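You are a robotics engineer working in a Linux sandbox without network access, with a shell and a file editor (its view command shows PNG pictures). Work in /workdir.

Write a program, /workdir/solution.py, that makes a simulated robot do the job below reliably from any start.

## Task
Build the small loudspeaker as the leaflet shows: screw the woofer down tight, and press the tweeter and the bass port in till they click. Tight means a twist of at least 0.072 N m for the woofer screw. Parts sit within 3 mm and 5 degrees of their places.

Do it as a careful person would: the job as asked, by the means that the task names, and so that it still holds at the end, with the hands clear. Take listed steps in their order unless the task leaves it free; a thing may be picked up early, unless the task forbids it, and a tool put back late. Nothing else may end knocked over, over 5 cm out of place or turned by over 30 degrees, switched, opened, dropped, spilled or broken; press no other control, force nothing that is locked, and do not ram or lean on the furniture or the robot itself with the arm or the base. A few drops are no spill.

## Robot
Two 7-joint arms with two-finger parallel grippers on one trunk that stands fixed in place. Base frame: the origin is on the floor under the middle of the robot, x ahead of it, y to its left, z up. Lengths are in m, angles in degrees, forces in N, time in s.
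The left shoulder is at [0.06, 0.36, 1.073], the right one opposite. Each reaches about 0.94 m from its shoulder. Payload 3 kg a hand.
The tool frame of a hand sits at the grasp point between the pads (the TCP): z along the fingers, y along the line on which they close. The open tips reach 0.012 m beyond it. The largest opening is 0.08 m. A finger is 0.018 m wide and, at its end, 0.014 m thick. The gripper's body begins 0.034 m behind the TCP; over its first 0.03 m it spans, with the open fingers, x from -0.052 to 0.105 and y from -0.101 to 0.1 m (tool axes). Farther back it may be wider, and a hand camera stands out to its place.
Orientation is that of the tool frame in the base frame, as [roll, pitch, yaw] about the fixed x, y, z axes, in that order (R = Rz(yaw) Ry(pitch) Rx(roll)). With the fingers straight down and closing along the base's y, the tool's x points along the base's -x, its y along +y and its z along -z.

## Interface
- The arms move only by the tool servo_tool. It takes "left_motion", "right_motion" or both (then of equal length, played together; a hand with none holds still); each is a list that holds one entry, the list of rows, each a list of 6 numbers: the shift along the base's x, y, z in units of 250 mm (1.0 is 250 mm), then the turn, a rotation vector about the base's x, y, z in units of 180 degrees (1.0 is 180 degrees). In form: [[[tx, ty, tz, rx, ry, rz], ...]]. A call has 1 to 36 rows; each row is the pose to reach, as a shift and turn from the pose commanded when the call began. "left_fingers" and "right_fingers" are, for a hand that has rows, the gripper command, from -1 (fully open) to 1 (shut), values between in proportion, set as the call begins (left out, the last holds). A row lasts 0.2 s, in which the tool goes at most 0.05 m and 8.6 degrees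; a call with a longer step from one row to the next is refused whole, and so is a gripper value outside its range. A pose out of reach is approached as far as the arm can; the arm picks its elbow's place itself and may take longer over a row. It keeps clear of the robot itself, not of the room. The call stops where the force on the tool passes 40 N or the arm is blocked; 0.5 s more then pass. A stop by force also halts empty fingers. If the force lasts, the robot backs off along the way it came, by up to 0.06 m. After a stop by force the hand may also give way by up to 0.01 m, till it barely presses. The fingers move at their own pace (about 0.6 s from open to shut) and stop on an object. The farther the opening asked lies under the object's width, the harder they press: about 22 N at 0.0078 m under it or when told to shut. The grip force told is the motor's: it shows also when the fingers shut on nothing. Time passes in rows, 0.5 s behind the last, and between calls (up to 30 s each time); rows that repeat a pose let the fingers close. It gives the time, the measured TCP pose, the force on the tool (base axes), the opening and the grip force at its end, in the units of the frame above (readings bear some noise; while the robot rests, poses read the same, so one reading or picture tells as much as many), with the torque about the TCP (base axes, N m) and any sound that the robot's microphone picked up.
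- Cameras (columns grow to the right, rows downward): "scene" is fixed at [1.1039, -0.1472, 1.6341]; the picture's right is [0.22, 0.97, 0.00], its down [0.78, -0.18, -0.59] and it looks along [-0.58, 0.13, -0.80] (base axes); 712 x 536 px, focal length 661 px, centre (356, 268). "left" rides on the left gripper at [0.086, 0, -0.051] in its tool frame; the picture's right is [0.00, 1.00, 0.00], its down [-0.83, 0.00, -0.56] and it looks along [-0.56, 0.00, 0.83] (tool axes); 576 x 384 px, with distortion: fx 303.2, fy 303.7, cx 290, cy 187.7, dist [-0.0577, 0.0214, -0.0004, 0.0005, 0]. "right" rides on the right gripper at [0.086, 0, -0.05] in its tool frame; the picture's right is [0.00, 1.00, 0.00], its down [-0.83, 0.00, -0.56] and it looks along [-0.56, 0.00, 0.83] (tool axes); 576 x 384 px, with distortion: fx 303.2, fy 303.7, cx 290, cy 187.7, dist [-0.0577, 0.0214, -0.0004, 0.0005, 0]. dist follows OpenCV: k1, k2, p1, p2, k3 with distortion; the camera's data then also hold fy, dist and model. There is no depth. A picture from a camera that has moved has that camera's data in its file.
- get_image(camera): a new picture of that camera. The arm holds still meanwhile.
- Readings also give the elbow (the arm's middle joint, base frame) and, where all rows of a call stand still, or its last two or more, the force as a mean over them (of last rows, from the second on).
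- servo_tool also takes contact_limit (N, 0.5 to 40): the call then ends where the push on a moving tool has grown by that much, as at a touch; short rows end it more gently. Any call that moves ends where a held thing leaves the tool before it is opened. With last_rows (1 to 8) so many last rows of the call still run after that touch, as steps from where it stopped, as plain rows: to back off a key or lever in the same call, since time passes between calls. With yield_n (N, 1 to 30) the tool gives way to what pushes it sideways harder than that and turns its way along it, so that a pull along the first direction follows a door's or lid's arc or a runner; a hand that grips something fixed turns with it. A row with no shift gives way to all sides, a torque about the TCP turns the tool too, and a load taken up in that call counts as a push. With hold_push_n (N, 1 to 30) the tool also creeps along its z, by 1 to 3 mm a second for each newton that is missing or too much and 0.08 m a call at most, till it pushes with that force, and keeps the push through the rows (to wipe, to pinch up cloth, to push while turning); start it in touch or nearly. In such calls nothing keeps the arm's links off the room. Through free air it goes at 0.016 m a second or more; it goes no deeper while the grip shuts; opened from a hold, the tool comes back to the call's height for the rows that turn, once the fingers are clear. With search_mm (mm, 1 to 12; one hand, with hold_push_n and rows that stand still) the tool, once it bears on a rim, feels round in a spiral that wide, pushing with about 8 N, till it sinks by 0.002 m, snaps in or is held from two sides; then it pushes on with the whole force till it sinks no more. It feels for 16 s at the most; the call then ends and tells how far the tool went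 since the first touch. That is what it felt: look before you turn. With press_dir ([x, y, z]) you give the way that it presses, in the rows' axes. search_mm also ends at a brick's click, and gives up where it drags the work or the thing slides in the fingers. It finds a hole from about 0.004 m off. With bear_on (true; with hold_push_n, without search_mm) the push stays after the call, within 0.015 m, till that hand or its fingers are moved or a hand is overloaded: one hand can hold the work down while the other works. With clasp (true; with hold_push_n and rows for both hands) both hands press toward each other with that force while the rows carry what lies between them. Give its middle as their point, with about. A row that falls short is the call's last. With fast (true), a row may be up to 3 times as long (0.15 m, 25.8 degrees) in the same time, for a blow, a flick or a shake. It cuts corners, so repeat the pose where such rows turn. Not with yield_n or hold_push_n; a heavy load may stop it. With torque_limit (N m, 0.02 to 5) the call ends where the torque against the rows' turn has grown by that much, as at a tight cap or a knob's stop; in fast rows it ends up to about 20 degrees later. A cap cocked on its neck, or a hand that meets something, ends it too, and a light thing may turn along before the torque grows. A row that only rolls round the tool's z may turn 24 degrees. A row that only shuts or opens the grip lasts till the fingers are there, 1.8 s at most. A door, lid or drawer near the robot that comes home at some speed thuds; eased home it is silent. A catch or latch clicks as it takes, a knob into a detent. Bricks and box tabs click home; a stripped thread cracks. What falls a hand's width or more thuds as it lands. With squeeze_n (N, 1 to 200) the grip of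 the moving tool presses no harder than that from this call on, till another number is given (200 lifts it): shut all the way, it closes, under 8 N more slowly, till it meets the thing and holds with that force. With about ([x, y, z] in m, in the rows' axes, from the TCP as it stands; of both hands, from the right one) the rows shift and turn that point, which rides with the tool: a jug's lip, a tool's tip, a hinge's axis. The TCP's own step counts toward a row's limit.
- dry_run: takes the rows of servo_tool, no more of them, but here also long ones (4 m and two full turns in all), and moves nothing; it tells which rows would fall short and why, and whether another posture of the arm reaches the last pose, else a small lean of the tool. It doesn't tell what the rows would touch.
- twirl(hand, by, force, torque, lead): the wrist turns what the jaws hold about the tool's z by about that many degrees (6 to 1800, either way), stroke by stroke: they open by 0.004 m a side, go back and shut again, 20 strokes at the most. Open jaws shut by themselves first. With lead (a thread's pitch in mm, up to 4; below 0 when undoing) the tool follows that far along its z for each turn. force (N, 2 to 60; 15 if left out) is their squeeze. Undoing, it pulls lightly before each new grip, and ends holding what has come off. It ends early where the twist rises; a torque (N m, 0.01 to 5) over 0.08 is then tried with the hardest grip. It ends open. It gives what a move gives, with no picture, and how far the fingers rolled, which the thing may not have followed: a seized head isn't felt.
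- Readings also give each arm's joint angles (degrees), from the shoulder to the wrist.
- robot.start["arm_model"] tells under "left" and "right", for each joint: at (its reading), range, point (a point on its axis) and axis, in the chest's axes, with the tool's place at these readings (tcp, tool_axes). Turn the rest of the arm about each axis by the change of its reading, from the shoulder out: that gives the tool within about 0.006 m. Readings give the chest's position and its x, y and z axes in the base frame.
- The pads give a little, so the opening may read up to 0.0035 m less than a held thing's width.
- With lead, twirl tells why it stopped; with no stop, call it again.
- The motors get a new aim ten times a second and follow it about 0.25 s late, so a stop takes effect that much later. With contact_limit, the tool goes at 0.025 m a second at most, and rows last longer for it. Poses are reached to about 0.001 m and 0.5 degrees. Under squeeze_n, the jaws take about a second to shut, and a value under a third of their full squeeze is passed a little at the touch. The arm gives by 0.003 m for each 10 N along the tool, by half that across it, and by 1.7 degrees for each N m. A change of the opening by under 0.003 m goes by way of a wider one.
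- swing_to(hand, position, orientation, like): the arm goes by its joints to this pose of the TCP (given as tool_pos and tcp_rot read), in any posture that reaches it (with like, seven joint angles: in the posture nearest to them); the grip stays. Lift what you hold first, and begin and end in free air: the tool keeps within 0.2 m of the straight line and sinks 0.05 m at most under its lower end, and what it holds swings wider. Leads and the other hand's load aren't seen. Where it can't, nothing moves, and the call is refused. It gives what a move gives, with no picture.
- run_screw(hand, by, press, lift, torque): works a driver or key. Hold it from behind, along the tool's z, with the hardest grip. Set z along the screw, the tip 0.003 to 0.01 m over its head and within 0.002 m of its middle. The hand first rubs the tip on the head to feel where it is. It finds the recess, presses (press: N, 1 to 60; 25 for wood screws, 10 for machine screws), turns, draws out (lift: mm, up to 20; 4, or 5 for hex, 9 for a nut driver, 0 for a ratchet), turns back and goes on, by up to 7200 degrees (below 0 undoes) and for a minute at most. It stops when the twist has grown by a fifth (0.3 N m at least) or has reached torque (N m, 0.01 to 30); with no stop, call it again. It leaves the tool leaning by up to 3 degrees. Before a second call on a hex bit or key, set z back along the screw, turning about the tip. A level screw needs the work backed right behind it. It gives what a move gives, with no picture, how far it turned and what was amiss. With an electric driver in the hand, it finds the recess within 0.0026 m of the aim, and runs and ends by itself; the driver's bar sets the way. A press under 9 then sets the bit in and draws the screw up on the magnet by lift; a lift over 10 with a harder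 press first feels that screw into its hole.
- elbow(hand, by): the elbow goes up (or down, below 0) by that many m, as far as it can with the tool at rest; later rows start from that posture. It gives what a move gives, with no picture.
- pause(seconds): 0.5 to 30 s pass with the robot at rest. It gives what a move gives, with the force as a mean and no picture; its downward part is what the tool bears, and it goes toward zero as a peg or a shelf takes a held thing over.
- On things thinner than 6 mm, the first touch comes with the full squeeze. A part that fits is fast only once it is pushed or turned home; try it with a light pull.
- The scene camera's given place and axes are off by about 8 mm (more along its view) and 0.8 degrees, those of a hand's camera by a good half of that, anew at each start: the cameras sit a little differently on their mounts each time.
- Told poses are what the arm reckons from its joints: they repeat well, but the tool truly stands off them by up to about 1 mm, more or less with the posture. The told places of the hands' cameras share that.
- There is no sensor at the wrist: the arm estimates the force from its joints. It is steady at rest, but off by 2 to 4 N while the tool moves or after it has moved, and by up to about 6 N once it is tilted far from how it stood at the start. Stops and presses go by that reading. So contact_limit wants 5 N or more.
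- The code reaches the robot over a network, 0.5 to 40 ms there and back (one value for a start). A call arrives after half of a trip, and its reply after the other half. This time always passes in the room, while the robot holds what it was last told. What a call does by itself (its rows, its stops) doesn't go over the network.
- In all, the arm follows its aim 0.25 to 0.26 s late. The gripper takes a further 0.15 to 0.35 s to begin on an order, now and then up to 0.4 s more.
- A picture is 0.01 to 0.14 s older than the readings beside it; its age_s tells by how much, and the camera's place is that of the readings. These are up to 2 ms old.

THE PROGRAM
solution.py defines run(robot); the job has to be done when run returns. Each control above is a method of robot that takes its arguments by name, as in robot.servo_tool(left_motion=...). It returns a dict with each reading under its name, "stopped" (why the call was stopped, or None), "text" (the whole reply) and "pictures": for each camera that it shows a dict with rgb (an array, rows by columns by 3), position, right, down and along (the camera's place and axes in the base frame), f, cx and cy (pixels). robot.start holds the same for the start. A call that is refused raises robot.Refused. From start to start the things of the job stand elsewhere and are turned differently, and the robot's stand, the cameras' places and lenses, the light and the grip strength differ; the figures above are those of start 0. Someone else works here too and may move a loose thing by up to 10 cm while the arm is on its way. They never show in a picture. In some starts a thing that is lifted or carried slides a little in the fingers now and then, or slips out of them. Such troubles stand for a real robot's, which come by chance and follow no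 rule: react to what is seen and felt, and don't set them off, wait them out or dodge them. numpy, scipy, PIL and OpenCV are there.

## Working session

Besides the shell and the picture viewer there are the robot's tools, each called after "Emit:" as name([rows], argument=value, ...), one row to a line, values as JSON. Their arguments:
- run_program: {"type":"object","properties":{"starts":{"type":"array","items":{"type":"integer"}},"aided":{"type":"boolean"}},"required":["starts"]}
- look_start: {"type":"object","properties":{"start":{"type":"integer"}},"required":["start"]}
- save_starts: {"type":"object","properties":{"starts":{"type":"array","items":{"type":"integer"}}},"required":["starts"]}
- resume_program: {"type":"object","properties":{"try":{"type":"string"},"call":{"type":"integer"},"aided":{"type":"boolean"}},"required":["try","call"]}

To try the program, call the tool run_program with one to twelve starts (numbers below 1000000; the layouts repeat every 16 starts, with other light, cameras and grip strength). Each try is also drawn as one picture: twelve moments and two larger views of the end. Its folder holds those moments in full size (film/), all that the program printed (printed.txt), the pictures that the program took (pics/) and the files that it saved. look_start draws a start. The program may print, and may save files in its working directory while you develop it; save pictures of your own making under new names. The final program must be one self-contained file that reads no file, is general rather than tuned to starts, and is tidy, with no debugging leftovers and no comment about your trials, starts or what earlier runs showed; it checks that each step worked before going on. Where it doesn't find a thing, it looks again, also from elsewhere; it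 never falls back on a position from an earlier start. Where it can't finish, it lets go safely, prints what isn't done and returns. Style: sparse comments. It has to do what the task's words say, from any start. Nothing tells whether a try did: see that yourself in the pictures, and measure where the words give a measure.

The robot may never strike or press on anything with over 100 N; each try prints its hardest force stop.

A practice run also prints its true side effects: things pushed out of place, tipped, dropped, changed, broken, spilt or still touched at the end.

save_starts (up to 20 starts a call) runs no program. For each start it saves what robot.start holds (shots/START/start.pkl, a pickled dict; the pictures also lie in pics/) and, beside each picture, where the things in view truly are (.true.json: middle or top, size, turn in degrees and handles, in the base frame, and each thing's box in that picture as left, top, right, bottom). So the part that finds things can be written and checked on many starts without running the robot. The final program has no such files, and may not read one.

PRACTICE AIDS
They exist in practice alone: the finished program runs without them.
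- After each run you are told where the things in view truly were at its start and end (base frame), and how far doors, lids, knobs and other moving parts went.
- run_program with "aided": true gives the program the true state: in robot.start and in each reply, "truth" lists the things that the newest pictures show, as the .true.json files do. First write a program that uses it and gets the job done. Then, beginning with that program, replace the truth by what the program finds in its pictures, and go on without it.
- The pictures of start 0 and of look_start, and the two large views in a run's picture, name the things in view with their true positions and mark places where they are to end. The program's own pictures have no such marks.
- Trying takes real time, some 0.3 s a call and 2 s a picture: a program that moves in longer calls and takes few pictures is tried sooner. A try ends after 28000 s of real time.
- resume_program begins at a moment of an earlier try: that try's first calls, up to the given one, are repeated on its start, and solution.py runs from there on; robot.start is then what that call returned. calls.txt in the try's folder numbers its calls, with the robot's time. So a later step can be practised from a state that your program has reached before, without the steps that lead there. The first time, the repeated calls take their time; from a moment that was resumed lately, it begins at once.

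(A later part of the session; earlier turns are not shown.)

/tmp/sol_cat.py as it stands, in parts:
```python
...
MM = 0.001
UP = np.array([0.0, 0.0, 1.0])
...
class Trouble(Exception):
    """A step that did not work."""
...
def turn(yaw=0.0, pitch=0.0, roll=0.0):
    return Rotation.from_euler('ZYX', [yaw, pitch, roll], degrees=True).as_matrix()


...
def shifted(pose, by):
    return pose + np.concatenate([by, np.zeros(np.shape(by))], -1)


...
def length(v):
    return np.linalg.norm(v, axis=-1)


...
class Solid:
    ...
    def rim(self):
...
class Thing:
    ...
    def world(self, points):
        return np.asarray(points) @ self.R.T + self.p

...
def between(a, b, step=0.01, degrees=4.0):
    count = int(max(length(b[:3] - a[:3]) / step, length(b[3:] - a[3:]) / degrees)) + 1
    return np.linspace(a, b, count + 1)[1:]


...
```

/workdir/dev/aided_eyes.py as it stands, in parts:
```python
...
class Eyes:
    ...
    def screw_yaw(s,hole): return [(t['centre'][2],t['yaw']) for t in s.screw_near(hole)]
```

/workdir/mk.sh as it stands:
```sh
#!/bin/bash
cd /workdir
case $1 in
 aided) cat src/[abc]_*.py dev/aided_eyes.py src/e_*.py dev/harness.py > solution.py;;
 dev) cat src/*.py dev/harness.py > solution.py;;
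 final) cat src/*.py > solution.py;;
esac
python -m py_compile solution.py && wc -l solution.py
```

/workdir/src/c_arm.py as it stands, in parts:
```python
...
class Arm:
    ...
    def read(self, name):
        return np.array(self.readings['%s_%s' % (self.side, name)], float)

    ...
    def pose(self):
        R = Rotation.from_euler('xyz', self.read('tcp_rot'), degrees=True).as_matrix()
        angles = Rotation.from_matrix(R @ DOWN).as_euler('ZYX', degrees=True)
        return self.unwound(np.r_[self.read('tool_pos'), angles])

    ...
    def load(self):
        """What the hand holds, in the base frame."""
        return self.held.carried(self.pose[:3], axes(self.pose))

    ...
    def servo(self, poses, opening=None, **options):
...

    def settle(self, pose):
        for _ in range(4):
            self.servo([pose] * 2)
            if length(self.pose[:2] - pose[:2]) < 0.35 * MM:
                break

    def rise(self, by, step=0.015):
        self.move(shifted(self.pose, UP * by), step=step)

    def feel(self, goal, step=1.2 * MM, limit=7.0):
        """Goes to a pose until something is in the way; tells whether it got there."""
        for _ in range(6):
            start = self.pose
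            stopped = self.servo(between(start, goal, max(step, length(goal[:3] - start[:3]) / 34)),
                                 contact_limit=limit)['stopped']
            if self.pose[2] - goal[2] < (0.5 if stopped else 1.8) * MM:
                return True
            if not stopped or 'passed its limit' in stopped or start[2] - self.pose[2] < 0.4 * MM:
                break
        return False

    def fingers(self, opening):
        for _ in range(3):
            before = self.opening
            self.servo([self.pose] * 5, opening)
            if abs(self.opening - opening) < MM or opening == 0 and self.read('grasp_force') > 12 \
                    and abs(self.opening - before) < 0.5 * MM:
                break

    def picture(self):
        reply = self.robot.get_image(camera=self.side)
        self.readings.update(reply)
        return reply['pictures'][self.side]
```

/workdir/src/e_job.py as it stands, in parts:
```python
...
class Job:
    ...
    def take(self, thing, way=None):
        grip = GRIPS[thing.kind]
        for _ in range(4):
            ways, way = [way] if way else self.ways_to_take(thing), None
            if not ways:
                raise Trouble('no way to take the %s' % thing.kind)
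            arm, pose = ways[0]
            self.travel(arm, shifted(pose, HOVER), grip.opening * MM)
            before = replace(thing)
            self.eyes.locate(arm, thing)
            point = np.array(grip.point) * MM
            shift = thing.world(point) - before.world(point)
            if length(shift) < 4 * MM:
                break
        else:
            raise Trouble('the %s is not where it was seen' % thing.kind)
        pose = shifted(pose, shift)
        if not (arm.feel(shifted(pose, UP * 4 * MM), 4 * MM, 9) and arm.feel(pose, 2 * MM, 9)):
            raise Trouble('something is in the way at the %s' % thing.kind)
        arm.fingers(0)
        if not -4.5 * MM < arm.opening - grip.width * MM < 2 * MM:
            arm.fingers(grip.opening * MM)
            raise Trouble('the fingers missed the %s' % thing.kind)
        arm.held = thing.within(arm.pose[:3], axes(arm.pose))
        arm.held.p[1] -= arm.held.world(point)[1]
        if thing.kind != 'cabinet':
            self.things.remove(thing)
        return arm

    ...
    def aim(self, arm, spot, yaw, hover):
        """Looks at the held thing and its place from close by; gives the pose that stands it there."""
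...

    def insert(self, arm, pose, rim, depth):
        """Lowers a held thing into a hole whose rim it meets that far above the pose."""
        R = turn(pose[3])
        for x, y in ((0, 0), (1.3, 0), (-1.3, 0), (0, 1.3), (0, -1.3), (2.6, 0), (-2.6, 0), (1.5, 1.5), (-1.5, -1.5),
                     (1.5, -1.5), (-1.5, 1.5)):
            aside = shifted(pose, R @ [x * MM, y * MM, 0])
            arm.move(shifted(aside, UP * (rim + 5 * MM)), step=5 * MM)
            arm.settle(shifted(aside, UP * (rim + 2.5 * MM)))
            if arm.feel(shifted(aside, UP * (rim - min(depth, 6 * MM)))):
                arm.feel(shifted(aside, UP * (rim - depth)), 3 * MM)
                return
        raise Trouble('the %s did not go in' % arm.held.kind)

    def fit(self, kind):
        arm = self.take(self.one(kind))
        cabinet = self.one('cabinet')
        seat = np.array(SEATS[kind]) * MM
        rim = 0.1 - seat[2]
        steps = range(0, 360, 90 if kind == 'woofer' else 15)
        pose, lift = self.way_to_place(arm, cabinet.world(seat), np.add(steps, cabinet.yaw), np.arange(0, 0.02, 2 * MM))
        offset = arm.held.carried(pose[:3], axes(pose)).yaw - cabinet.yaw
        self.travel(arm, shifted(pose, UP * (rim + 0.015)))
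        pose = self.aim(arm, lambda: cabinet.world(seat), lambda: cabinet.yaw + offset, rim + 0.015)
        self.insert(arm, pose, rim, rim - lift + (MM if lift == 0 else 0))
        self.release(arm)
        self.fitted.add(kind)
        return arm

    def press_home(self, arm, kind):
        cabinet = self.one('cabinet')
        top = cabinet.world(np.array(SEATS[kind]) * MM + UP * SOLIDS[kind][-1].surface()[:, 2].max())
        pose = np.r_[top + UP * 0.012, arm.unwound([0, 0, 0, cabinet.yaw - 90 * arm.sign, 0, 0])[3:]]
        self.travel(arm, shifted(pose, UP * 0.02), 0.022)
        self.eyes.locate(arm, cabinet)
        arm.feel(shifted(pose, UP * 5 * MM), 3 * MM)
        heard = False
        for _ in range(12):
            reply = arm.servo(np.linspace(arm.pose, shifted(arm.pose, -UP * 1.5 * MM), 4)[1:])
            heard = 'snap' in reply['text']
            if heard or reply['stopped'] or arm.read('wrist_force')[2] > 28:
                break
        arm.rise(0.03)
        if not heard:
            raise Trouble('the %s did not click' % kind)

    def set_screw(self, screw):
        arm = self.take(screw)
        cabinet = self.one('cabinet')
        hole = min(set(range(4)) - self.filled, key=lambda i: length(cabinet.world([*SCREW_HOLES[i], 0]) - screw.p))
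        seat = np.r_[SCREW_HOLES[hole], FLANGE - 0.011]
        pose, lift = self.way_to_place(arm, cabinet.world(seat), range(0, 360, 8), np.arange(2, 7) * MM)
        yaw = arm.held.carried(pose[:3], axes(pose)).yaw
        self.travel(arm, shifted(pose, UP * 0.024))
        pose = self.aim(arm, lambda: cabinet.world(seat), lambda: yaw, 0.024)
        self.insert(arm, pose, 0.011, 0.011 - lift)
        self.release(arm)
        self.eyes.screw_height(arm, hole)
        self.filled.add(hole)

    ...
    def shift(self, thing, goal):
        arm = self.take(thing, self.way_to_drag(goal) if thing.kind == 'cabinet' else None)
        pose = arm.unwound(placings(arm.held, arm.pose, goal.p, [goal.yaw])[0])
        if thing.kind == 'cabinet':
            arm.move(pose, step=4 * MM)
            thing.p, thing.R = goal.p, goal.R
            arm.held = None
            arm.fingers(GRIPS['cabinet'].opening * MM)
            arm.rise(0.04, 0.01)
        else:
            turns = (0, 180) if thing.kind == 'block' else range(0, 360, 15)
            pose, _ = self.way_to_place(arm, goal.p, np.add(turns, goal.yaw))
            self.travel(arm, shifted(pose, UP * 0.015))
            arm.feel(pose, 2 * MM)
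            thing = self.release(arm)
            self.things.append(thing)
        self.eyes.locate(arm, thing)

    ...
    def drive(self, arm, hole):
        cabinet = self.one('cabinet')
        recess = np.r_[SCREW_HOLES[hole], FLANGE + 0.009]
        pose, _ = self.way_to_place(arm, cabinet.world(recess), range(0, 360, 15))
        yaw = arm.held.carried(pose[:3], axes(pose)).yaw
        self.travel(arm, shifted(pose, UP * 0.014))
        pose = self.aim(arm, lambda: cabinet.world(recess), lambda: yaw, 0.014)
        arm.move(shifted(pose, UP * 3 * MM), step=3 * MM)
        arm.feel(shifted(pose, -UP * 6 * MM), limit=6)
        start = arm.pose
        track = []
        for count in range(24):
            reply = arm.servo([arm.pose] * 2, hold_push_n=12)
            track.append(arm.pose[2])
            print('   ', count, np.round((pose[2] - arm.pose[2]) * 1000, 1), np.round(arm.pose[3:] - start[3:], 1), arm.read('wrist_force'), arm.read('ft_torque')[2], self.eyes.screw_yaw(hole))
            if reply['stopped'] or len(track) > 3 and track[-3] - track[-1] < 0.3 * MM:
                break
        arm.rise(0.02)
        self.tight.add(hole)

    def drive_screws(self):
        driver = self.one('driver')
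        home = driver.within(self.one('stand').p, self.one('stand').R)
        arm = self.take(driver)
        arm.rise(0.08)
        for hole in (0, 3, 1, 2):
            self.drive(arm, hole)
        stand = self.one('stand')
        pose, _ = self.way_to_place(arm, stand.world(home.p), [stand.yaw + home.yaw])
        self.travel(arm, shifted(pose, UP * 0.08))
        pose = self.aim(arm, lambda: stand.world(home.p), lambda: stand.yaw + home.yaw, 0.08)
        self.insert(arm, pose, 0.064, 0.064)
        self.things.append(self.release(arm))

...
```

Emit:
run_program(starts=[0], aided=true)

```text
start 0: the program ran to its end; ended at 306 s after 211 calls; force stops 1, the hardest at 40 N; side effects: nearfield tool power is still touched; picture: runs/029_start0/film.png
truly, at the start (base frame, m): loudspeaker cabinet middle [0.555, -0.012, 0.78], turned 0.0 degrees; woofer middle [0.404, -0.02, 0.753], turned 114.0 degrees; woofer screw middle [0.566, -0.139, 0.74], turned 154.0 degrees; woofer screw middle [0.489, 0.136, 0.74], turned -74.0 degrees; woofer screw middle [0.629, 0.003, 0.74], turned 1.0 degrees; woofer screw middle [0.482, -0.067, 0.74], turned -170.0 degrees; tweeter middle [0.394, 0.14, 0.742], turned 108.0 degrees; bass port middle [0.421, 0.076, 0.762], turned 168.0 degrees; loudspeaker leaflet middle [0.674, 0.306, 0.863], turned 15.0 degrees; electric cross screwdriver middle [0.764, 0.071, 0.889], turned 26.0 degrees; way bar (green end pushed in: it drives in; red: o middle [0.767, 0.066, 0.838], slid to 0.005 (shut -0.005, open 0.005); electric cross screwdriver shaft middle [0.764, 0.071, 0.785], turned to -0.0 degrees (shut 0.0, open 360.0); yellow screwdriver block middle [0.764, 0.071, 0.765], turned 26.0 degrees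; cross screwdriver middle [0.756, -0.103, 0.745], turned 2.0 degrees; woofer screw block middle [0.715, -0.027, 0.742], turned 0.0 degrees
truly, at the end (base frame, m): loudspeaker cabinet middle [0.551, -0.01, 0.78], turned -3.0 degrees; woofer middle [0.551, -0.01, 0.819], turned 87.0 degrees; woofer screw middle [0.581, -0.043, 0.832], turned -179.0 degrees; woofer screw middle [0.522, 0.022, 0.832], turned 175.0 degrees; woofer screw middle [0.584, 0.019, 0.827], turned -49.0 degrees; woofer screw middle [0.519, -0.04, 0.827], turned 101.0 degrees; tweeter middle [0.394, 0.14, 0.742], turned 108.0 degrees; bass port middle [0.421, 0.076, 0.762], turned 168.0 degrees; electric cross screwdriver middle [0.584, 0.018, 1.001], turned 30.0 degrees; way bar (green end pushed in: it drives in; red: o middle [0.587, 0.014, 0.951], slid to 0.005 (shut -0.005, open 0.005); electric cross screwdriver shaft middle [0.584, 0.018, 0.897], turned to -6295.0 degrees (shut 0.0, open 360.0); woofer screw block middle [0.715, -0.027, 0.742], turned 0.0 degrees; yellow screwdriver block middle [0.764, 0.072, 0.765], turned 26.0 degrees; cross screwdriver middle [0.756, -0.103, 0.745], turned 2.0 degrees; loudspeaker leaflet middle [0.674, 0.306, 0.863], turned 15.0 degrees; power valve middle [0.899, -0.012, 0.804], turned -130.0 degrees
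truly, parts that move: way bar (green end pushed in: it drives in; red: o slides from -5 (shut) to 5 (open) mm: 5 at the start, 5 to 5 on the way, 5 at the end; electric cross screwdriver shaft turns from 0 (shut) to 360 (open) degrees: -0 at the start, -6295 to -0 on the way, -6295 at the end
0.     0.   ] 0
screw in hole 3 [([0.542, 0.02, 0.832], 0)]
back cabinet
    0 3.7 [0.1 0.  0.1] [-0.6 -0.9  7.3] -0.08 [(0.831, 46.0)]
    1 4.8 [0.1 0.  0.2] [-1.  -0.1  8.8] -0.1 [(0.83, 5.0)]
    2 5.3 [0.1 0.  0.2] [-1.  -0.4  7.1] -0.11 [(0.83, -47.0)]
    3 6.4 [0.1 0.1 0.2] [-1.2 -0.1  7.3] -0.07 [(0.829, -54.0)]
    4 7.0 [0.1 0.  0.2] [-1.1 -0.8  7.2] -0.02 [(0.828, -73.0)]
    5 8.0 [0.1 0.1 0.3] [-1.4 -0.4  8.2] -0.05 [(0.827, -76.0)]
    6 8.9 [ 0.3 -0.2 -0.3] [ 0.  -2.1  8.1] 0.33 [(0.827, 138.0)]
    7 9.4 [ 0.1 -0.2 -0.3] [ 2.4 -4.   2.2] 0.09 [(0.827, 138.0)]
    8 10.9 [ 0.  -0.2 -0.4] [ 1.1 -2.   8.1] 0.17 [(0.827, 135.0)]
    9 11.0 [ 0.1 -0.1 -0.3] [-0.1 -1.2  8.8] 0.1 [(0.827, 128.0)]
    10 12.3 [ 0.3  0.  -0.3] [ 0.1 -0.3  5.9] 0.29 [(0.827, 125.0)]
    11 13.6 [ 0.   0.  -0.4] [ 0.  -2.1  8.8] 0.12 [(0.827, 120.0)]
    12 14.3 [ 0.   0.  -0.4] [ 1.6 -2.4  7.2] 0.0 [(0.827, 114.0)]
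    13 14.3 [ 0.3  0.  -0.4] [ 0.7 -3.1  3.3] -0.02 [(0.827, 109.0)]
    14 15.6 [ 0.2  0.  -0.2] [ 0.  -1.6  6.8] 0.42 [(0.827, 106.0)]
  call 189 drive<drive_screws ['stopped in row 1 (left hand): the force on the tool passed its limit at 40 N (the readings are from after the ']
    15 15.1 [ 0.5  0.  -0. ] [-0.4 -0.8  0.7] -0.08 [(0.827, 103.0)]
!! CHANGED driver [0.5848 0.0177 0.8557] -> [0.585 0.018 0.863] tilt 0 t 289.5
    0 3.0 [ 0.  -0.1  0. ] [ 2.5 -1.1  6.9] -0.03 [(0.831, -119.0)]
    1 4.0 [ 0.  -0.   0.1] [ 2.  -1.2  7.6] -0.1 [(0.831, -65.0)]
    2 4.4 [0. 0. 0.] [ 2.3 -1.2  6.8] -0.05 [(0.83, 27.0)]
    3 5.0 [0. 0. 0.] [ 1.3 -0.4  9.3] -0.08 [(0.829, 82.0)]
    4 5.6 [0. 0. 0.] [ 1.4 -0.6  8.8] 0.0 [(0.829, 110.0)]
    5 6.1 [0. 0. 0.] [ 1.9 -0.4  7.8] 0.02 [(0.828, -149.0)]
    6 6.7 [0. 0. 0.] [ 1.4 -0.4  7.3] 0.04 [(0.828, 14.0)]
    7 7.2 [ 0.  -0.   0.1] [ 0.4 -0.5  6.6] 0.03 [(0.827, 152.0)]
    8 8.2 [0.2 0.1 0. ] [ 0.7 -0.9  7.7] 0.24 [(0.827, 21.0)]
    9 7.8 [0.  0.1 0.1] [ 1.4 -0.8  0.3] 0.13 [(0.827, -49.0)]
    10 7.4 [0.5 0.2 0.1] [-1.6  0.3 14.3] 0.12 [(0.827, -49.0)]
TROUBLE the left arm fell short call 210
  File "solution.py", line 880, in drive_screws
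    self.drive(arm, hole)
    ~~~~~~~~~~^^^^^^^^^^^
  File "solution.py", line 871, in drive
    arm.rise(0.02)
    ~~~~~~~~^^^^^^
  File "solution.py", line 435, in rise
    self.move(shifted(self.pose, UP * by), step=step)
    ~~~~~~~~~^^^^^^^^^^^^^^^^^^^^^^^^^^^^^^^^^^^^^^^^
  File "solution.py", line 418, in move
    raise Trouble('the %s arm fell short' % self.side)
```

```bash
cd /workdir; head -12 runs/029_start0/printed.txt | cut -c1-200; sed -n '30,36p;43,75p' runs/029_start0/log.txt | cut -c1-170; echo ...; tail -62 runs/029_start0/log.txt | cut -c1-170
```

```text
['cabinet', 'woofer', 'screw', 'screw', 'screw', 'screw', 'tweeter', 'port', 'driver', 'block', 'hand driver', 'stand', 'wall', 'leaflet']
!! CHANGED screw [0.5235 0.0197 0.8463] -> [0.523 0.019 0.847] tilt 4 t 105.3
screw in hole 1 [([0.524, 0.019, 0.832], 0)]
screw in hole 2 [([0.586, -0.043, 0.832], 0)]
screw in hole 0 [([0.524, -0.043, 0.832], 0)]
moving cabinet [-0.045  0.     0.   ] 0
screw in hole 3 [([0.542, 0.02, 0.832], 0)]
back cabinet
    0 3.7 [0.1 0.  0.1] [-0.6 -0.9  7.3] -0.08 [(0.831, 46.0)]
    1 4.8 [0.1 0.  0.2] [-1.  -0.1  8.8] -0.1 [(0.83, 5.0)]
    2 5.3 [0.1 0.  0.2] [-1.  -0.4  7.1] -0.11 [(0.83, -47.0)]
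    3 6.4 [0.1 0.1 0.2] [-1.2 -0.1  7.3] -0.07 [(0.829, -54.0)]
30 t40.4 l move<go<travel<calibrate [0.5487, -0.0178, 0.921] [179.9, 0.3, -139.9] w0.08 F[0.0, -1.3, 0.3] q[37, 22, 1, 112, -1, 46, 78] 
31 pic 13 left add_view<calibrate
32 t43.8 l move<go<park<travel<calibrate [0.4993, 0.3103, 1.2901] [179.9, -0.2, 179.6] w0.08 F[0.2, -0.8, 1.4] q[22, -20, -13, 107, -4, 93, 10] 
33 t45.1 l straighten<park<travel<calibrate [0.4992, 0.3102, 1.2896] [179.9, -0.2, 179.6] w0.08 F[-0.5, -1.3, 1.0] q[3, -19, 3, 107, 1, 93, 5] 
34 t50.8 r move<go<travel<calibrate [0.5211, -0.0331, 0.9368] [180.0, -23.4, -22.2] w0.08 F[1.0, 0.1, 0.4] q[22, 11, 16, 129, -42, 36, -86] 
35 t51.7 r move<go<travel<calibrate [0.5255, -0.0074, 0.9169] [179.8, -24.6, -9.9] w0.08 F[0.0, 1.9, 0.1] q[23, 15, 16, 128, -49, 30, -91] 
36 pic 14 right add_view<calibrate
43 t62.7 r move<go<travel<take<fit [0.404, -0.02, 0.8103] [-179.7, 0.2, 143.9] w0.076 F[1.5, 1.1, -0.3] q[46, 19, -1, 140, 0, 22, 81] 
44 pic 18 right locate<take<fit
45 t64.6 r feel<take<fit [0.4037, -0.0194, 0.7848] [-179.9, 0.0, 144.3] w0.076 F[0.7, 0.2, -1.1] q[45, 23, -1, 139, 1, 18, 80] 
46 t65.7 r feel<take<fit [0.4041, -0.0207, 0.7802] [179.8, -0.2, 143.9] w0.076 F[1.9, 1.4, 1.5] q[45, 24, 0, 139, 1, 17, 80] 
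47 t67.6 r fingers<take<fit [0.4041, -0.0208, 0.7805] [-180.0, -0.1, 143.9] w0.0572 F[1.8, 0.5, -1.0] q[45, 24, 0, 139, 1, 17, 80] 
48 t69.1 r fingers<take<fit [0.4041, -0.0208, 0.7805] [-180.0, -0.1, 143.9] w0.0572 F[1.9, 0.4, -1.0] q[45, 24, 0, 139, 1, 17, 80] 
49 t71.0 r move<go<travel<fit [0.4047, -0.0209, 0.8999] [179.9, -0.2, 143.9] w0.0572 F[1.5, 0.6, -3.8] q[45, 6, -1, 141, 0, 34, 80] 
50 t73.3 r move<go<travel<fit [0.5546, -0.0122, 0.8954] [179.9, 0.0, 120.0] w0.0572 F[2.1, 0.1, -1.7] q[43, 23, -8, 115, 5, 42, 92] 
51 pic 19 right locate<locate_held<aim<fit
52 t74.3 r move<insert<fit [0.5555, -0.0122, 0.8863] [179.9, 0.0, 120.1] w0.0572 F[1.3, -1.9, -1.0] q[43, 24, -8, 115, 5, 41, 92] 
53 t75.2 r settle<insert<fit [0.5555, -0.0134, 0.8823] [-179.8, -0.2, 119.7] w0.0572 F[0.4, -0.2, -0.6] q[43, 24, -8, 115, 6, 41, 92] 
54 t76.1 r settle<insert<fit [0.555, -0.0118, 0.8833] [-179.9, -0.2, 119.7] w0.0572 F[0.3, 0.3, -1.9] q[43, 24, -8, 115, 5, 41, 92] 
55 t77.0 r settle<insert<fit [0.555, -0.0126, 0.8833] [179.8, 0.1, 120.2] w0.0572 F[0.2, 0.1, -2.7] q[43, 24, -8, 116, 5, 40, 92] 
56 t79.1 r feel<insert<fit [0.5559, -0.0128, 0.8743] [180.0, -0.1, 119.8] w0.0572 F[1.4, 0.1, -1.4] q[43, 25, -8, 115, 6, 40, 92] 
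57 t81.6 r feel<insert<fit [0.5554, -0.012, 0.8464] [180.0, -0.1, 119.8] w0.0572 F[0.2, -0.6, 1.5] q[42, 28, -8, 115, 6, 37, 91] 
58 t83.3 r fingers<release<fit [0.5553, -0.0122, 0.8458] [180.0, -0.1, 119.8] w0.0684 F[2.3, 1.5, 0.7] q[42, 28, -8, 115, 6, 37, 91] 
59 t84.6 r move<rise<release<fit [0.5553, -0.0124, 0.8757] [-179.9, -0.1, 119.8] w0.0682 F[1.3, 2.1, -0.6] q[43, 25, -8, 115, 5, 40, 92] 
60 t92.0 r move<go<travel<take<set_screw<set_screws [0.4878, 0.1361, 0.8204] [-172.1, 4.9, -93.9] w0.0194 F[0.7, 0.4, 1.3] q[34, 37, 15, 109, -26, 29, -18] 
61 t92.7 r move<go<travel<take<set_screw<set_screws [0.4883, 0.1349, 0.7844] [-172.1, 4.9, -93.9] w0.0194 F[-1.7, 1.8, -0.4] q[36, 42, 13, 107, -28, 26, -16] 
62 pic 20 right locate<take<set_screw<set_screws
63 t94.6 r feel<take<set_screw<set_screws [0.4882, 0.1358, 0.7566] [-172.1, 4.9, -93.9] w0.0194 F[1.6, 1.1, 1.3] q[37, 45, 12, 106, -29, 23, -15] 
64 t95.5 r feel<take<set_screw<set_screws [0.4889, 0.1352, 0.7536] [-171.7, 5.2, -94.3] w0.0194 F[1.4, 0.8, 0.2] q[37, 45, 11, 106, -29, 23, -14] 
65 t97.4 r fingers<take<set_screw<set_screws [0.4879, 0.1353, 0.7538] [-171.7, 5.2, -94.3] w0.008 F[0.5, 0.7, 1.2] q[37, 45, 11, 106, -29, 22, -14] 
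66 t98.9 r fingers<take<set_screw<set_screws [0.4879, 0.1353, 0.7538] [-171.7, 5.2, -94.3] w0.008 F[0.6, 0.8, 0.5] q[37, 45, 11, 106, -29, 22, -14] 
67 t100.8 r move<go<travel<set_screw<set_screws [0.4887, 0.1355, 0.8726] [-171.8, 5.1, -94.3] w0.008 F[0.1, 1.6, 0.7] q[32, 31, 18, 110, -23, 33, -20] 
68 t105.3 r move<go<travel<set_screw<set_screws [0.5231, 0.0208, 0.8701] [-171.7, 5.3, 155.6] w0.008 F[0.5, 0.0, 0.6] q[45, 27, -4, 112, -9, 47, 72] 
69 pic 21 right locate<locate_held<aim<set_screw<set_screws
70 t106.3 r move<insert<set_screw<set_screws [0.5235, 0.0197, 0.8625] [-171.7, 5.3, 155.7] w0.008 F[1.7, 0.0, 1.4] q[45, 28, -4, 112, -9, 46, 72] 
71 t107.2 r settle<insert<set_screw<set_screws [0.524, 0.0205, 0.8596] [-171.7, 5.3, 155.7] w0.008 F[1.1, -0.8, 2.6] q[45, 28, -4, 112, -9, 46, 72] 
72 t108.1 r settle<insert<set_screw<set_screws [0.5237, 0.0193, 0.8583] [-171.6, 4.8, 155.7] w0.008 F[-0.1, 0.5, 1.8] q[44, 28, -4, 112, -8, 46, 72] 
73 t109.0 r settle<insert<set_screw<set_screws [0.5231, 0.02, 0.8598] [-171.7, 5.3, 155.7] w0.008 F[1.3, 0.3, 0.5] q[45, 28, -4, 112, -9, 46, 72] 
74 t109.9 r settle<insert<set_screw<set_screws [0.5231, 0.02, 0.8597] [-171.7, 5.3, 155.7] w0.008 F[1.4, 0.9, 0.4] q[45, 28, -4, 112, -9, 46, 72] 
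75 t112.0 r feel<insert<set_screw<set_screws [0.524, 0.0209, 0.8506] [-171.7, 5.3, 155.7] w0.008 F[1.2, 1.4, 0.4] q[45, 29, -4, 112, -9, 45, 73] 
...
150 t236.8 l move<go<travel<take<shift<put_back [0.5093, 0.0775, 0.8567] [179.8, 0.0, -179.2] w0.03 F[0.1, -1.3, 1.4] q[16, 18, 16, 131, -9, 32, 40] 
151 pic 34 left locate<take<shift<put_back
152 t238.7 l feel<take<shift<put_back [0.5089, 0.0776, 0.831] [-180.0, 0.1, -179.2] w0.03 F[0.4, -1.2, 1.0] q[17, 22, 14, 131, -11, 28, 41] 
153 t239.8 l feel<take<shift<put_back [0.5102, 0.0776, 0.8275] [-180.0, 0.1, -178.7] w0.03 F[0.4, -1.9, 1.4] q[17, 22, 14, 131, -11, 28, 42] 
154 t241.8 l fingers<take<shift<put_back [0.5103, 0.0778, 0.8275] [-180.0, 0.1, -178.6] w0.02 F[0.5, -0.4, 1.4] q[17, 22, 14, 131, -11, 28, 42] 
155 t243.2 l fingers<take<shift<put_back [0.5103, 0.0778, 0.8275] [-180.0, 0.1, -178.7] w0.02 F[0.4, -0.6, 0.9] q[17, 22, 14, 131, -11, 28, 41] 
156 t246.2 l move<shift<put_back [0.5549, 0.0779, 0.8275] [-180.0, 0.1, 179.7] w0.02 F[-5.0, -1.8, 1.2] q[16, 27, 13, 123, -12, 32, 37] 
157 t248.5 l fingers<shift<put_back [0.555, 0.0779, 0.8275] [-180.0, 0.0, 179.7] w0.03 F[-1.3, -1.4, 1.1] q[16, 27, 13, 123, -12, 32, 37] 
158 t250.0 l move<rise<shift<put_back [0.5555, 0.0782, 0.8668] [-180.0, 0.1, -179.8] w0.03 F[-0.4, -1.4, 0.5] q[15, 22, 15, 123, -9, 36, 36] 
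159 pic 35 left locate<shift<put_back
160 t251.9 l move<go<travel<take<drive_screws [0.5555, 0.0778, 0.9869] [-180.0, 0.0, -179.9] w0.03 F[0.4, -1.1, -0.5] q[13, 10, 17, 120, -4, 51, 32] 
161 t254.2 l move<go<travel<take<drive_screws [0.764, 0.0719, 0.9606] [180.0, 0.1, -153.9] w0.064 F[0.2, -1.5, -0.9] q[17, 46, 8, 65, -7, 69, 51] 
162 pic 36 left locate<take<drive_screws
163 t256.1 l feel<take<drive_screws [0.764, 0.072, 0.9337] [180.0, 0.1, -153.9] w0.064 F[0.2, -1.6, 1.6] q[17, 48, 8, 67, -7, 66, 51] 
164 t257.0 l feel<take<drive_screws [0.7641, 0.0717, 0.9301] [180.0, 0.1, -153.9] w0.064 F[0.2, -1.5, 1.4] q[17, 48, 8, 67, -7, 65, 51] 
165 t259.1 l fingers<take<drive_screws [0.7642, 0.0717, 0.9301] [180.0, 0.1, -153.9] w0.0418 F[0.2, -1.8, 1.5] q[17, 48, 8, 67, -7, 65, 51] 
166 t260.6 l fingers<take<drive_screws [0.7642, 0.0717, 0.9301] [180.0, 0.1, -153.9] w0.0418 F[0.0, -1.7, 1.5] q[17, 48, 8, 67, -7, 65, 51] 
167 t262.3 l move<rise<drive_screws [0.7641, 0.0724, 1.0101] [179.9, 0.0, -153.9] w0.0418 F[0.3, -1.1, -3.7] q[17, 45, 8, 61, -6, 75, 51] 
168 t263.5 l move<go<travel<drive<drive_screws [0.7643, 0.0719, 1.0542] [179.9, 0.0, -153.9] w0.0418 F[0.0, -1.0, -2.9] q[18, 45, 8, 54, -6, 81, 51] 
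169 t266.6 l move<go<travel<drive<drive_screws [0.5216, -0.0425, 1.0511] [179.9, 0.0, -150.2] w0.0418 F[-0.5, -1.1, -1.6] q[28, 12, 14, 106, -3, 62, 73] 
170 pic 37 left locate<locate_held<aim<drive<drive_screws
171 t268.1 l move<drive<drive_screws [0.5227, -0.0422, 1.0389] [-179.8, 0.4, -149.7] w0.0418 F[1.2, -1.7, -2.6] q[28, 13, 14, 107, -4, 60, 74] 
172 t270.5 l feel<drive<drive_screws [0.5228, -0.0421, 1.0328] [-179.9, -0.1, -149.8] w0.0418 F[-0.6, -1.5, -1.4] q[28, 13, 14, 107, -4, 60, 74] ['stopped in row 8 (left 
173 t272.0 l feel<drive<drive_screws [0.5228, -0.0423, 1.0327] [180.0, -0.1, -149.8] w0.0418 F[0.7, -1.5, -2.3] q[28, 13, 14, 107, -4, 60, 74] ['stopped in row 3 (left ha
174 t272.9 l drive<drive_screws [0.5231, -0.0426, 1.0324] [179.9, -0.1, -149.7] w0.0418 F[-0.6, -0.9, 7.3] q[28, 14, 14, 107, -4, 60, 74] 
175 t273.8 l drive<drive_screws [0.5232, -0.0427, 1.0313] [179.8, -0.1, -149.7] w0.0418 F[-1.0, -0.1, 8.8] q[28, 14, 14, 107, -4, 60, 74] 
176 t274.7 l drive<drive_screws [0.5232, -0.0427, 1.0308] [179.8, -0.1, -149.7] w0.0418 F[-1.0, -0.4, 7.1] q[28, 14, 14, 107, -4, 60, 74] 
177 t275.6 l drive<drive_screws [0.5232, -0.0428, 1.0297] [179.8, -0.2, -149.7] w0.0418 F[-1.2, -0.1, 7.3] q[28, 14, 14, 107, -4, 60, 74] 
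178 t276.5 l drive<drive_screws [0.5233, -0.0427, 1.0291] [179.8, -0.1, -149.7] w0.0418 F[-1.1, -0.8, 7.2] q[28, 14, 14, 107, -4, 60, 74] 
179 t277.4 l drive<drive_screws [0.5233, -0.043, 1.0281] [179.7, -0.2, -149.7] w0.0418 F[-1.4, -0.4, 8.2] q[28, 14, 14, 107, -4, 60, 74] 
180 t278.3 l drive<drive_screws [0.5231, -0.043, 1.0272] [-179.7, 0.1, -149.5] w0.0418 F[0.0, -2.1, 8.1] q[28, 14, 14, 108, -4, 59, 74] 
181 t279.2 l drive<drive_screws [0.5228, -0.0431, 1.0267] [-179.7, 0.1, -149.7] w0.0418 F[2.4, -4.0, 2.2] q[28, 14, 14, 108, -4, 59, 74] 
182 t280.1 l drive<drive_screws [0.523, -0.043, 1.0252] [-179.6, 0.1, -149.8] w0.0418 F[1.1, -2.0, 8.1] q[28, 14, 14, 108, -4, 58, 74] 
183 t281.0 l drive<drive_screws [0.5227, -0.0428, 1.0251] [-179.7, 0.0, -149.7] w0.042 F[-0.1, -1.2, 8.8] q[28, 14, 14, 108, -4, 58, 74] 
184 t281.9 l drive<drive_screws [0.5226, -0.0426, 1.0238] [-179.7, -0.1, -149.5] w0.042 F[0.1, -0.3, 5.9] q[28, 14, 14, 108, -4, 58, 74] 
185 t282.8 l drive<drive_screws [0.5234, -0.0424, 1.0225] [-179.6, -0.1, -149.8] w0.0422 F[0.0, -2.1, 8.8] q[28, 14, 14, 108, -4, 58, 74] 
186 t283.7 l drive<drive_screws [0.5227, -0.0425, 1.0218] [-179.6, -0.1, -149.8] w0.0422 F[1.6, -2.4, 7.2] q[28, 14, 14, 108, -4, 58, 74] 
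187 t284.6 l drive<drive_screws [0.523, -0.0425, 1.0218] [-179.6, -0.1, -149.5] w0.0422 F[0.7, -3.1, 3.3] q[28, 14, 14, 108, -4, 58, 74] 
188 t285.5 l drive<drive_screws [0.523, -0.0428, 1.0205] [-179.8, -0.1, -149.6] w0.0422 F[0.0, -1.6, 6.8] q[28, 14, 14, 108, -4, 58, 74] 
189 t286.1 l drive<drive_screws [0.5229, -0.0423, 1.021] [-180.0, -0.1, -149.3] w0.042 F[-0.4, -0.8, 0.7] q[28, 14, 14, 108, -4, 58, 74] ['stopped in row 1 (left hand): t
190 t287.0 l move<rise<drive<drive_screws [0.5234, -0.0429, 1.0406] [-179.9, 0.0, -149.3] w0.042 F[0.3, -2.1, -2.5] q[28, 13, 14, 106, -4, 61, 74] 
191 t287.8 l move<go<travel<drive<drive_screws [0.5236, -0.0429, 1.0556] [-179.9, 0.0, -149.3] w0.042 F[-0.2, -0.9, -3.6] q[28, 12, 14, 105, -3, 63, 74] 
192 t289.5 l move<go<travel<drive<drive_screws [0.5853, 0.0184, 1.0498] [-179.9, -0.1, -149.8] w0.042 F[0.2, -2.0, -1.6] q[23, 15, 11, 103, -3, 63, 65] 
193 pic 38 left locate<locate_held<aim<drive<drive_screws
194 t290.2 l move<go<aim<drive<drive_screws [0.5844, 0.0183, 1.0435] [-179.9, 0.0, -149.8] w0.042 F[0.5, -1.3, -2.4] q[23, 15, 11, 103, -3, 62, 65] 
195 pic 39 left locate<locate_held<aim<drive<drive_screws
196 t291.5 l move<drive<drive_screws [0.5845, 0.0181, 1.0313] [179.8, 0.3, -149.8] w0.042 F[1.1, -1.1, -1.5] q[23, 16, 11, 104, -4, 61, 66] 
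197 t293.7 l feel<drive<drive_screws [0.5848, 0.0179, 1.0263] [179.9, 0.3, -149.8] w0.042 F[0.9, -1.3, -1.1] q[23, 16, 11, 104, -4, 60, 66] ['stopped in row 8 (left hand)
198 t294.8 l feel<drive<drive_screws [0.5848, 0.0185, 1.0262] [-179.9, 0.2, -150.3] w0.042 F[2.2, -0.8, 4.3] q[23, 16, 11, 105, -4, 60, 65] 
199 t295.8 l drive<drive_screws [0.5846, 0.0182, 1.0258] [-179.9, 0.3, -150.3] w0.042 F[2.5, -1.1, 6.9] q[23, 16, 11, 105, -4, 60, 65] 
200 t296.6 l drive<drive_screws [0.585, 0.0183, 1.0248] [-180.0, 0.2, -150.3] w0.042 F[2.0, -1.2, 7.6] q[23, 16, 11, 105, -4, 60, 65] 
201 t297.6 l drive<drive_screws [0.5849, 0.0186, 1.0244] [-179.9, 0.2, -150.3] w0.042 F[2.3, -1.2, 6.8] q[23, 16, 11, 105, -4, 59, 65] 
202 t298.5 l drive<drive_screws [0.585, 0.0187, 1.0238] [-179.9, 0.2, -150.3] w0.042 F[1.3, -0.4, 9.3] q[23, 16, 11, 105, -4, 59, 65] 
203 t299.4 l drive<drive_screws [0.585, 0.0186, 1.0232] [-179.9, 0.2, -150.3] w0.042 F[1.4, -0.6, 8.8] q[23, 16, 11, 105, -4, 59, 65] 
204 t300.3 l drive<drive_screws [0.5849, 0.0186, 1.0227] [-179.9, 0.2, -150.3] w0.042 F[1.9, -0.4, 7.8] q[23, 16, 11, 105, -4, 59, 65] 
205 t301.2 l drive<drive_screws [0.5848, 0.0187, 1.0221] [-179.9, 0.2, -150.3] w0.042 F[1.4, -0.4, 7.3] q[23, 16, 11, 105, -4, 59, 65] 
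206 t302.1 l drive<drive_screws [0.5851, 0.0183, 1.0216] [-180.0, 0.2, -150.3] w0.042 F[0.4, -0.5, 6.6] q[23, 16, 11, 105, -4, 59, 65] 
207 t303.0 l drive<drive_screws [0.5845, 0.0188, 1.0206] [-179.9, 0.1, -150.1] w0.042 F[0.7, -0.9, 7.7] q[23, 16, 11, 105, -4, 59, 65] 
208 t303.9 l drive<drive_screws [0.5849, 0.0179, 1.021] [-180.0, 0.1, -150.3] w0.042 F[1.4, -0.8, 0.3] q[23, 16, 11, 105, -4, 59, 65] 
209 t304.8 l drive<drive_screws [0.5851, 0.0184, 1.0214] [180.0, 0.0, -149.8] w0.042 F[-1.6, 0.3, 14.3] q[23, 16, 11, 105, -4, 59, 66] 
210 t305.7 l move<rise<drive<drive_screws [0.5839, 0.0182, 1.0345] [-179.9, -0.1, -150.1] w0.0418 F[0.1, -0.8, -2.6] q[23, 15, 11, 104, -3, 61, 65] 
211 pic 40 scene 
```

View /workdir/runs/029_start0/film.png

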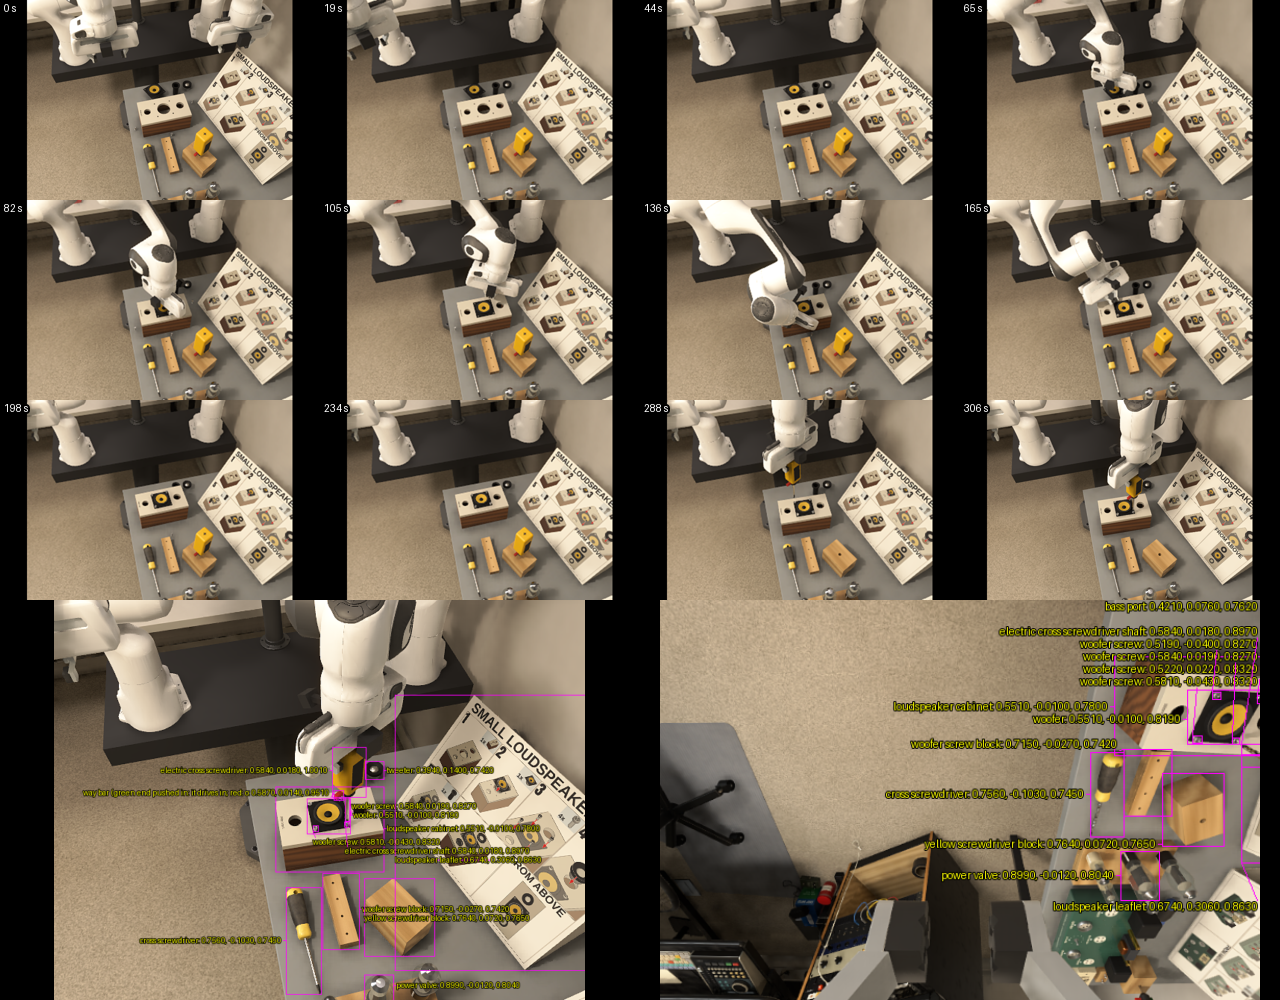

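```bash
cd /workdir && python - <<'E'
p='src/c_arm.py'; s=open(p).read()
a=s.index("    def settle"); b=s.index("    def fingers")
s=s[:a]+'''    def rise(self, by, step=0.015):
        self.servo(between(self.pose, shifted(self.pose, UP * by), step))

    def sink(self, spot, stages=3):
        """Brings the foot of the held thing down to a spot in steps, each taking up the last one's error."""
        for z in np.linspace(self.load.p[2], spot[2], stages + 1)[1:]:
            error = np.r_[spot[:2], z] - self.load.p
            if length(error[:2]) < 0.3 * MM:
                error[:2] = 0
            self.servo(between(self.pose, shifted(self.pose, error), 4 * MM))

    def feel(self, by, step=1.2 * MM, limit=7.0):
        """Shifts the hand until something is in the way; tells whether it got all the way."""
        goal = self.pose[:3] + by
        for _ in range(6):
            start = self.pose
            stopped = self.servo(between(start, shifted(start, by), max(step, length(by) / 34)),
                                 contact_limit=limit)['stopped']
            by = UP * (goal[2] - self.pose[2])
            if -by[2] < (0.5 if stopped else 1.8) * MM:
                return True
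            if not stopped or 'passed its limit' in stopped or start[2] - self.pose[2] < 0.4 * MM:
                break
        return False

'''+s[b:]
open(p,'w').write(s)
p='src/e_job.py'; s=open(p).read()
s=s.replace("""        if not (arm.feel(shifted(pose, UP * 4 * MM), 4 * MM, 9) and arm.feel(pose, 2 * MM, 9)):""",
"""        if not all(arm.feel(pose[:3] + UP * above - arm.pose[:3], 4 * MM, 9) for above in (6 * MM, 0)):""")
a=s.index("    def insert"); b=s.index("    def fit(")
s=s[:a]+'''    def insert(self, arm, rim, depth):
        """Lowers the foot of a held thing that deep into the hole whose mouth is at rim."""
        R = turn(arm.pose[3])
        for x, y in ((0, 0), (1.3, 0), (-1.3, 0), (0, 1.3), (0, -1.3), (2.6, 0), (-2.6, 0), (1.5, 1.5), (-1.5, -1.5),
                     (1.5, -1.5), (-1.5, 1.5)):
            arm.sink(rim + R @ [x * MM, y * MM, 0] + UP * 2 * MM)
            print('   insert', arm.held.kind, x, y, ((arm.load.p - rim) * 1000).round(1))
            if arm.feel(UP * (rim[2] - min(depth, 6 * MM) - arm.load.p[2])):
                if depth > 7 * MM:
                    arm.feel(UP * (rim[2] - depth - arm.load.p[2]), 3 * MM)
                return
            arm.rise(0.012)
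        raise Trouble('the %s did not go in' % arm.held.kind)

'''+s[b:]
s=s.replace("""        pose = self.aim(arm, lambda: cabinet.world(seat), lambda: cabinet.yaw + offset, rim + 0.015)
        self.insert(arm, pose, rim, rim - lift + (MM if lift == 0 else 0))""","""        self.aim(arm, lambda: cabinet.world(seat), lambda: cabinet.yaw + offset, rim + 0.015)
        self.insert(arm, cabinet.world(seat + UP * rim), rim - lift + (MM if lift == 0 else 0))""")
s=s.replace("""        arm.feel(shifted(pose, UP * 5 * MM), 3 * MM)
        heard""","""        arm.feel(top + UP * 0.017 - arm.pose[:3], 3 * MM)
        heard""")
s=s.replace("""            heard = 'snap' in reply['text']
""","""            heard = 'snap' in reply['text']
            print('   press', kind, round((arm.pose[2] - pose[2]) * 1000, 1), arm.read('wrist_force'), heard)
""")
s=s.replace("""        pose = self.aim(arm, lambda: cabinet.world(seat), lambda: yaw, 0.024)
        self.insert(arm, pose, 0.011, 0.011 - lift)""","""        self.aim(arm, lambda: cabinet.world(seat), lambda: yaw, 0.024)
        self.insert(arm, cabinet.world(seat + UP * 0.011), 0.011 - lift)""")
s=s.replace("            arm.feel(pose, 2 * MM)\n","            arm.feel(-UP * 0.0155, 2 * MM)\n")
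a=s.index("        pose = self.aim(arm, lambda: cabinet.world(recess)"); b=s.index("        self.tight.add(hole)")
s=s[:a]+'''        self.aim(arm, lambda: cabinet.world(recess), lambda: yaw, 0.014)
        arm.sink(cabinet.world(recess) + UP * 2 * MM)
        arm.feel(-UP * 8 * MM, limit=6)
        depths, twists, seated = [], [], 0
        while seated < 3 and len(depths) < 24:
            stopped = arm.servo([arm.pose] * 2, hold_push_n=12)['stopped']
            depths.append(cabinet.world(recess)[2] - arm.load.p[2])
            twists.append(arm.read('ft_torque')[2])
            stalled = len(depths) > 3 and depths[-1] - depths[-3] < 0.3 * MM
            if seated or stalled or twists[-1] - np.median(twists[:3]) > 0.18 or depths[-1] - depths[0] > 6 * MM:
                seated += 1
            if stopped:
                break
            LOG.write('      %s\\n' % self.eyes.screw_yaw(hole))
        print('   drive', hole, (np.array(depths) * 1000).round(1)[[0, *range(-5, 0)]] if len(depths) > 4 else depths, np.array(twists)[-5:], len(depths), self.eyes.screw_yaw(hole))
        arm.rise(0.028)
'''+s[b:]
s=s.replace("""        pose = self.aim(arm, lambda: stand.world(home.p), lambda: stand.yaw + home.yaw, 0.08)
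        self.insert(arm, pose, 0.064, 0.064)""","""        self.aim(arm, lambda: stand.world(home.p), lambda: stand.yaw + home.yaw, 0.08)
        self.insert(arm, stand.world(home.p) + UP * 0.064, 0.064)""")
open(p,'w').write(s)
E
./mk.sh aided
```

```text
944 solution.py
```

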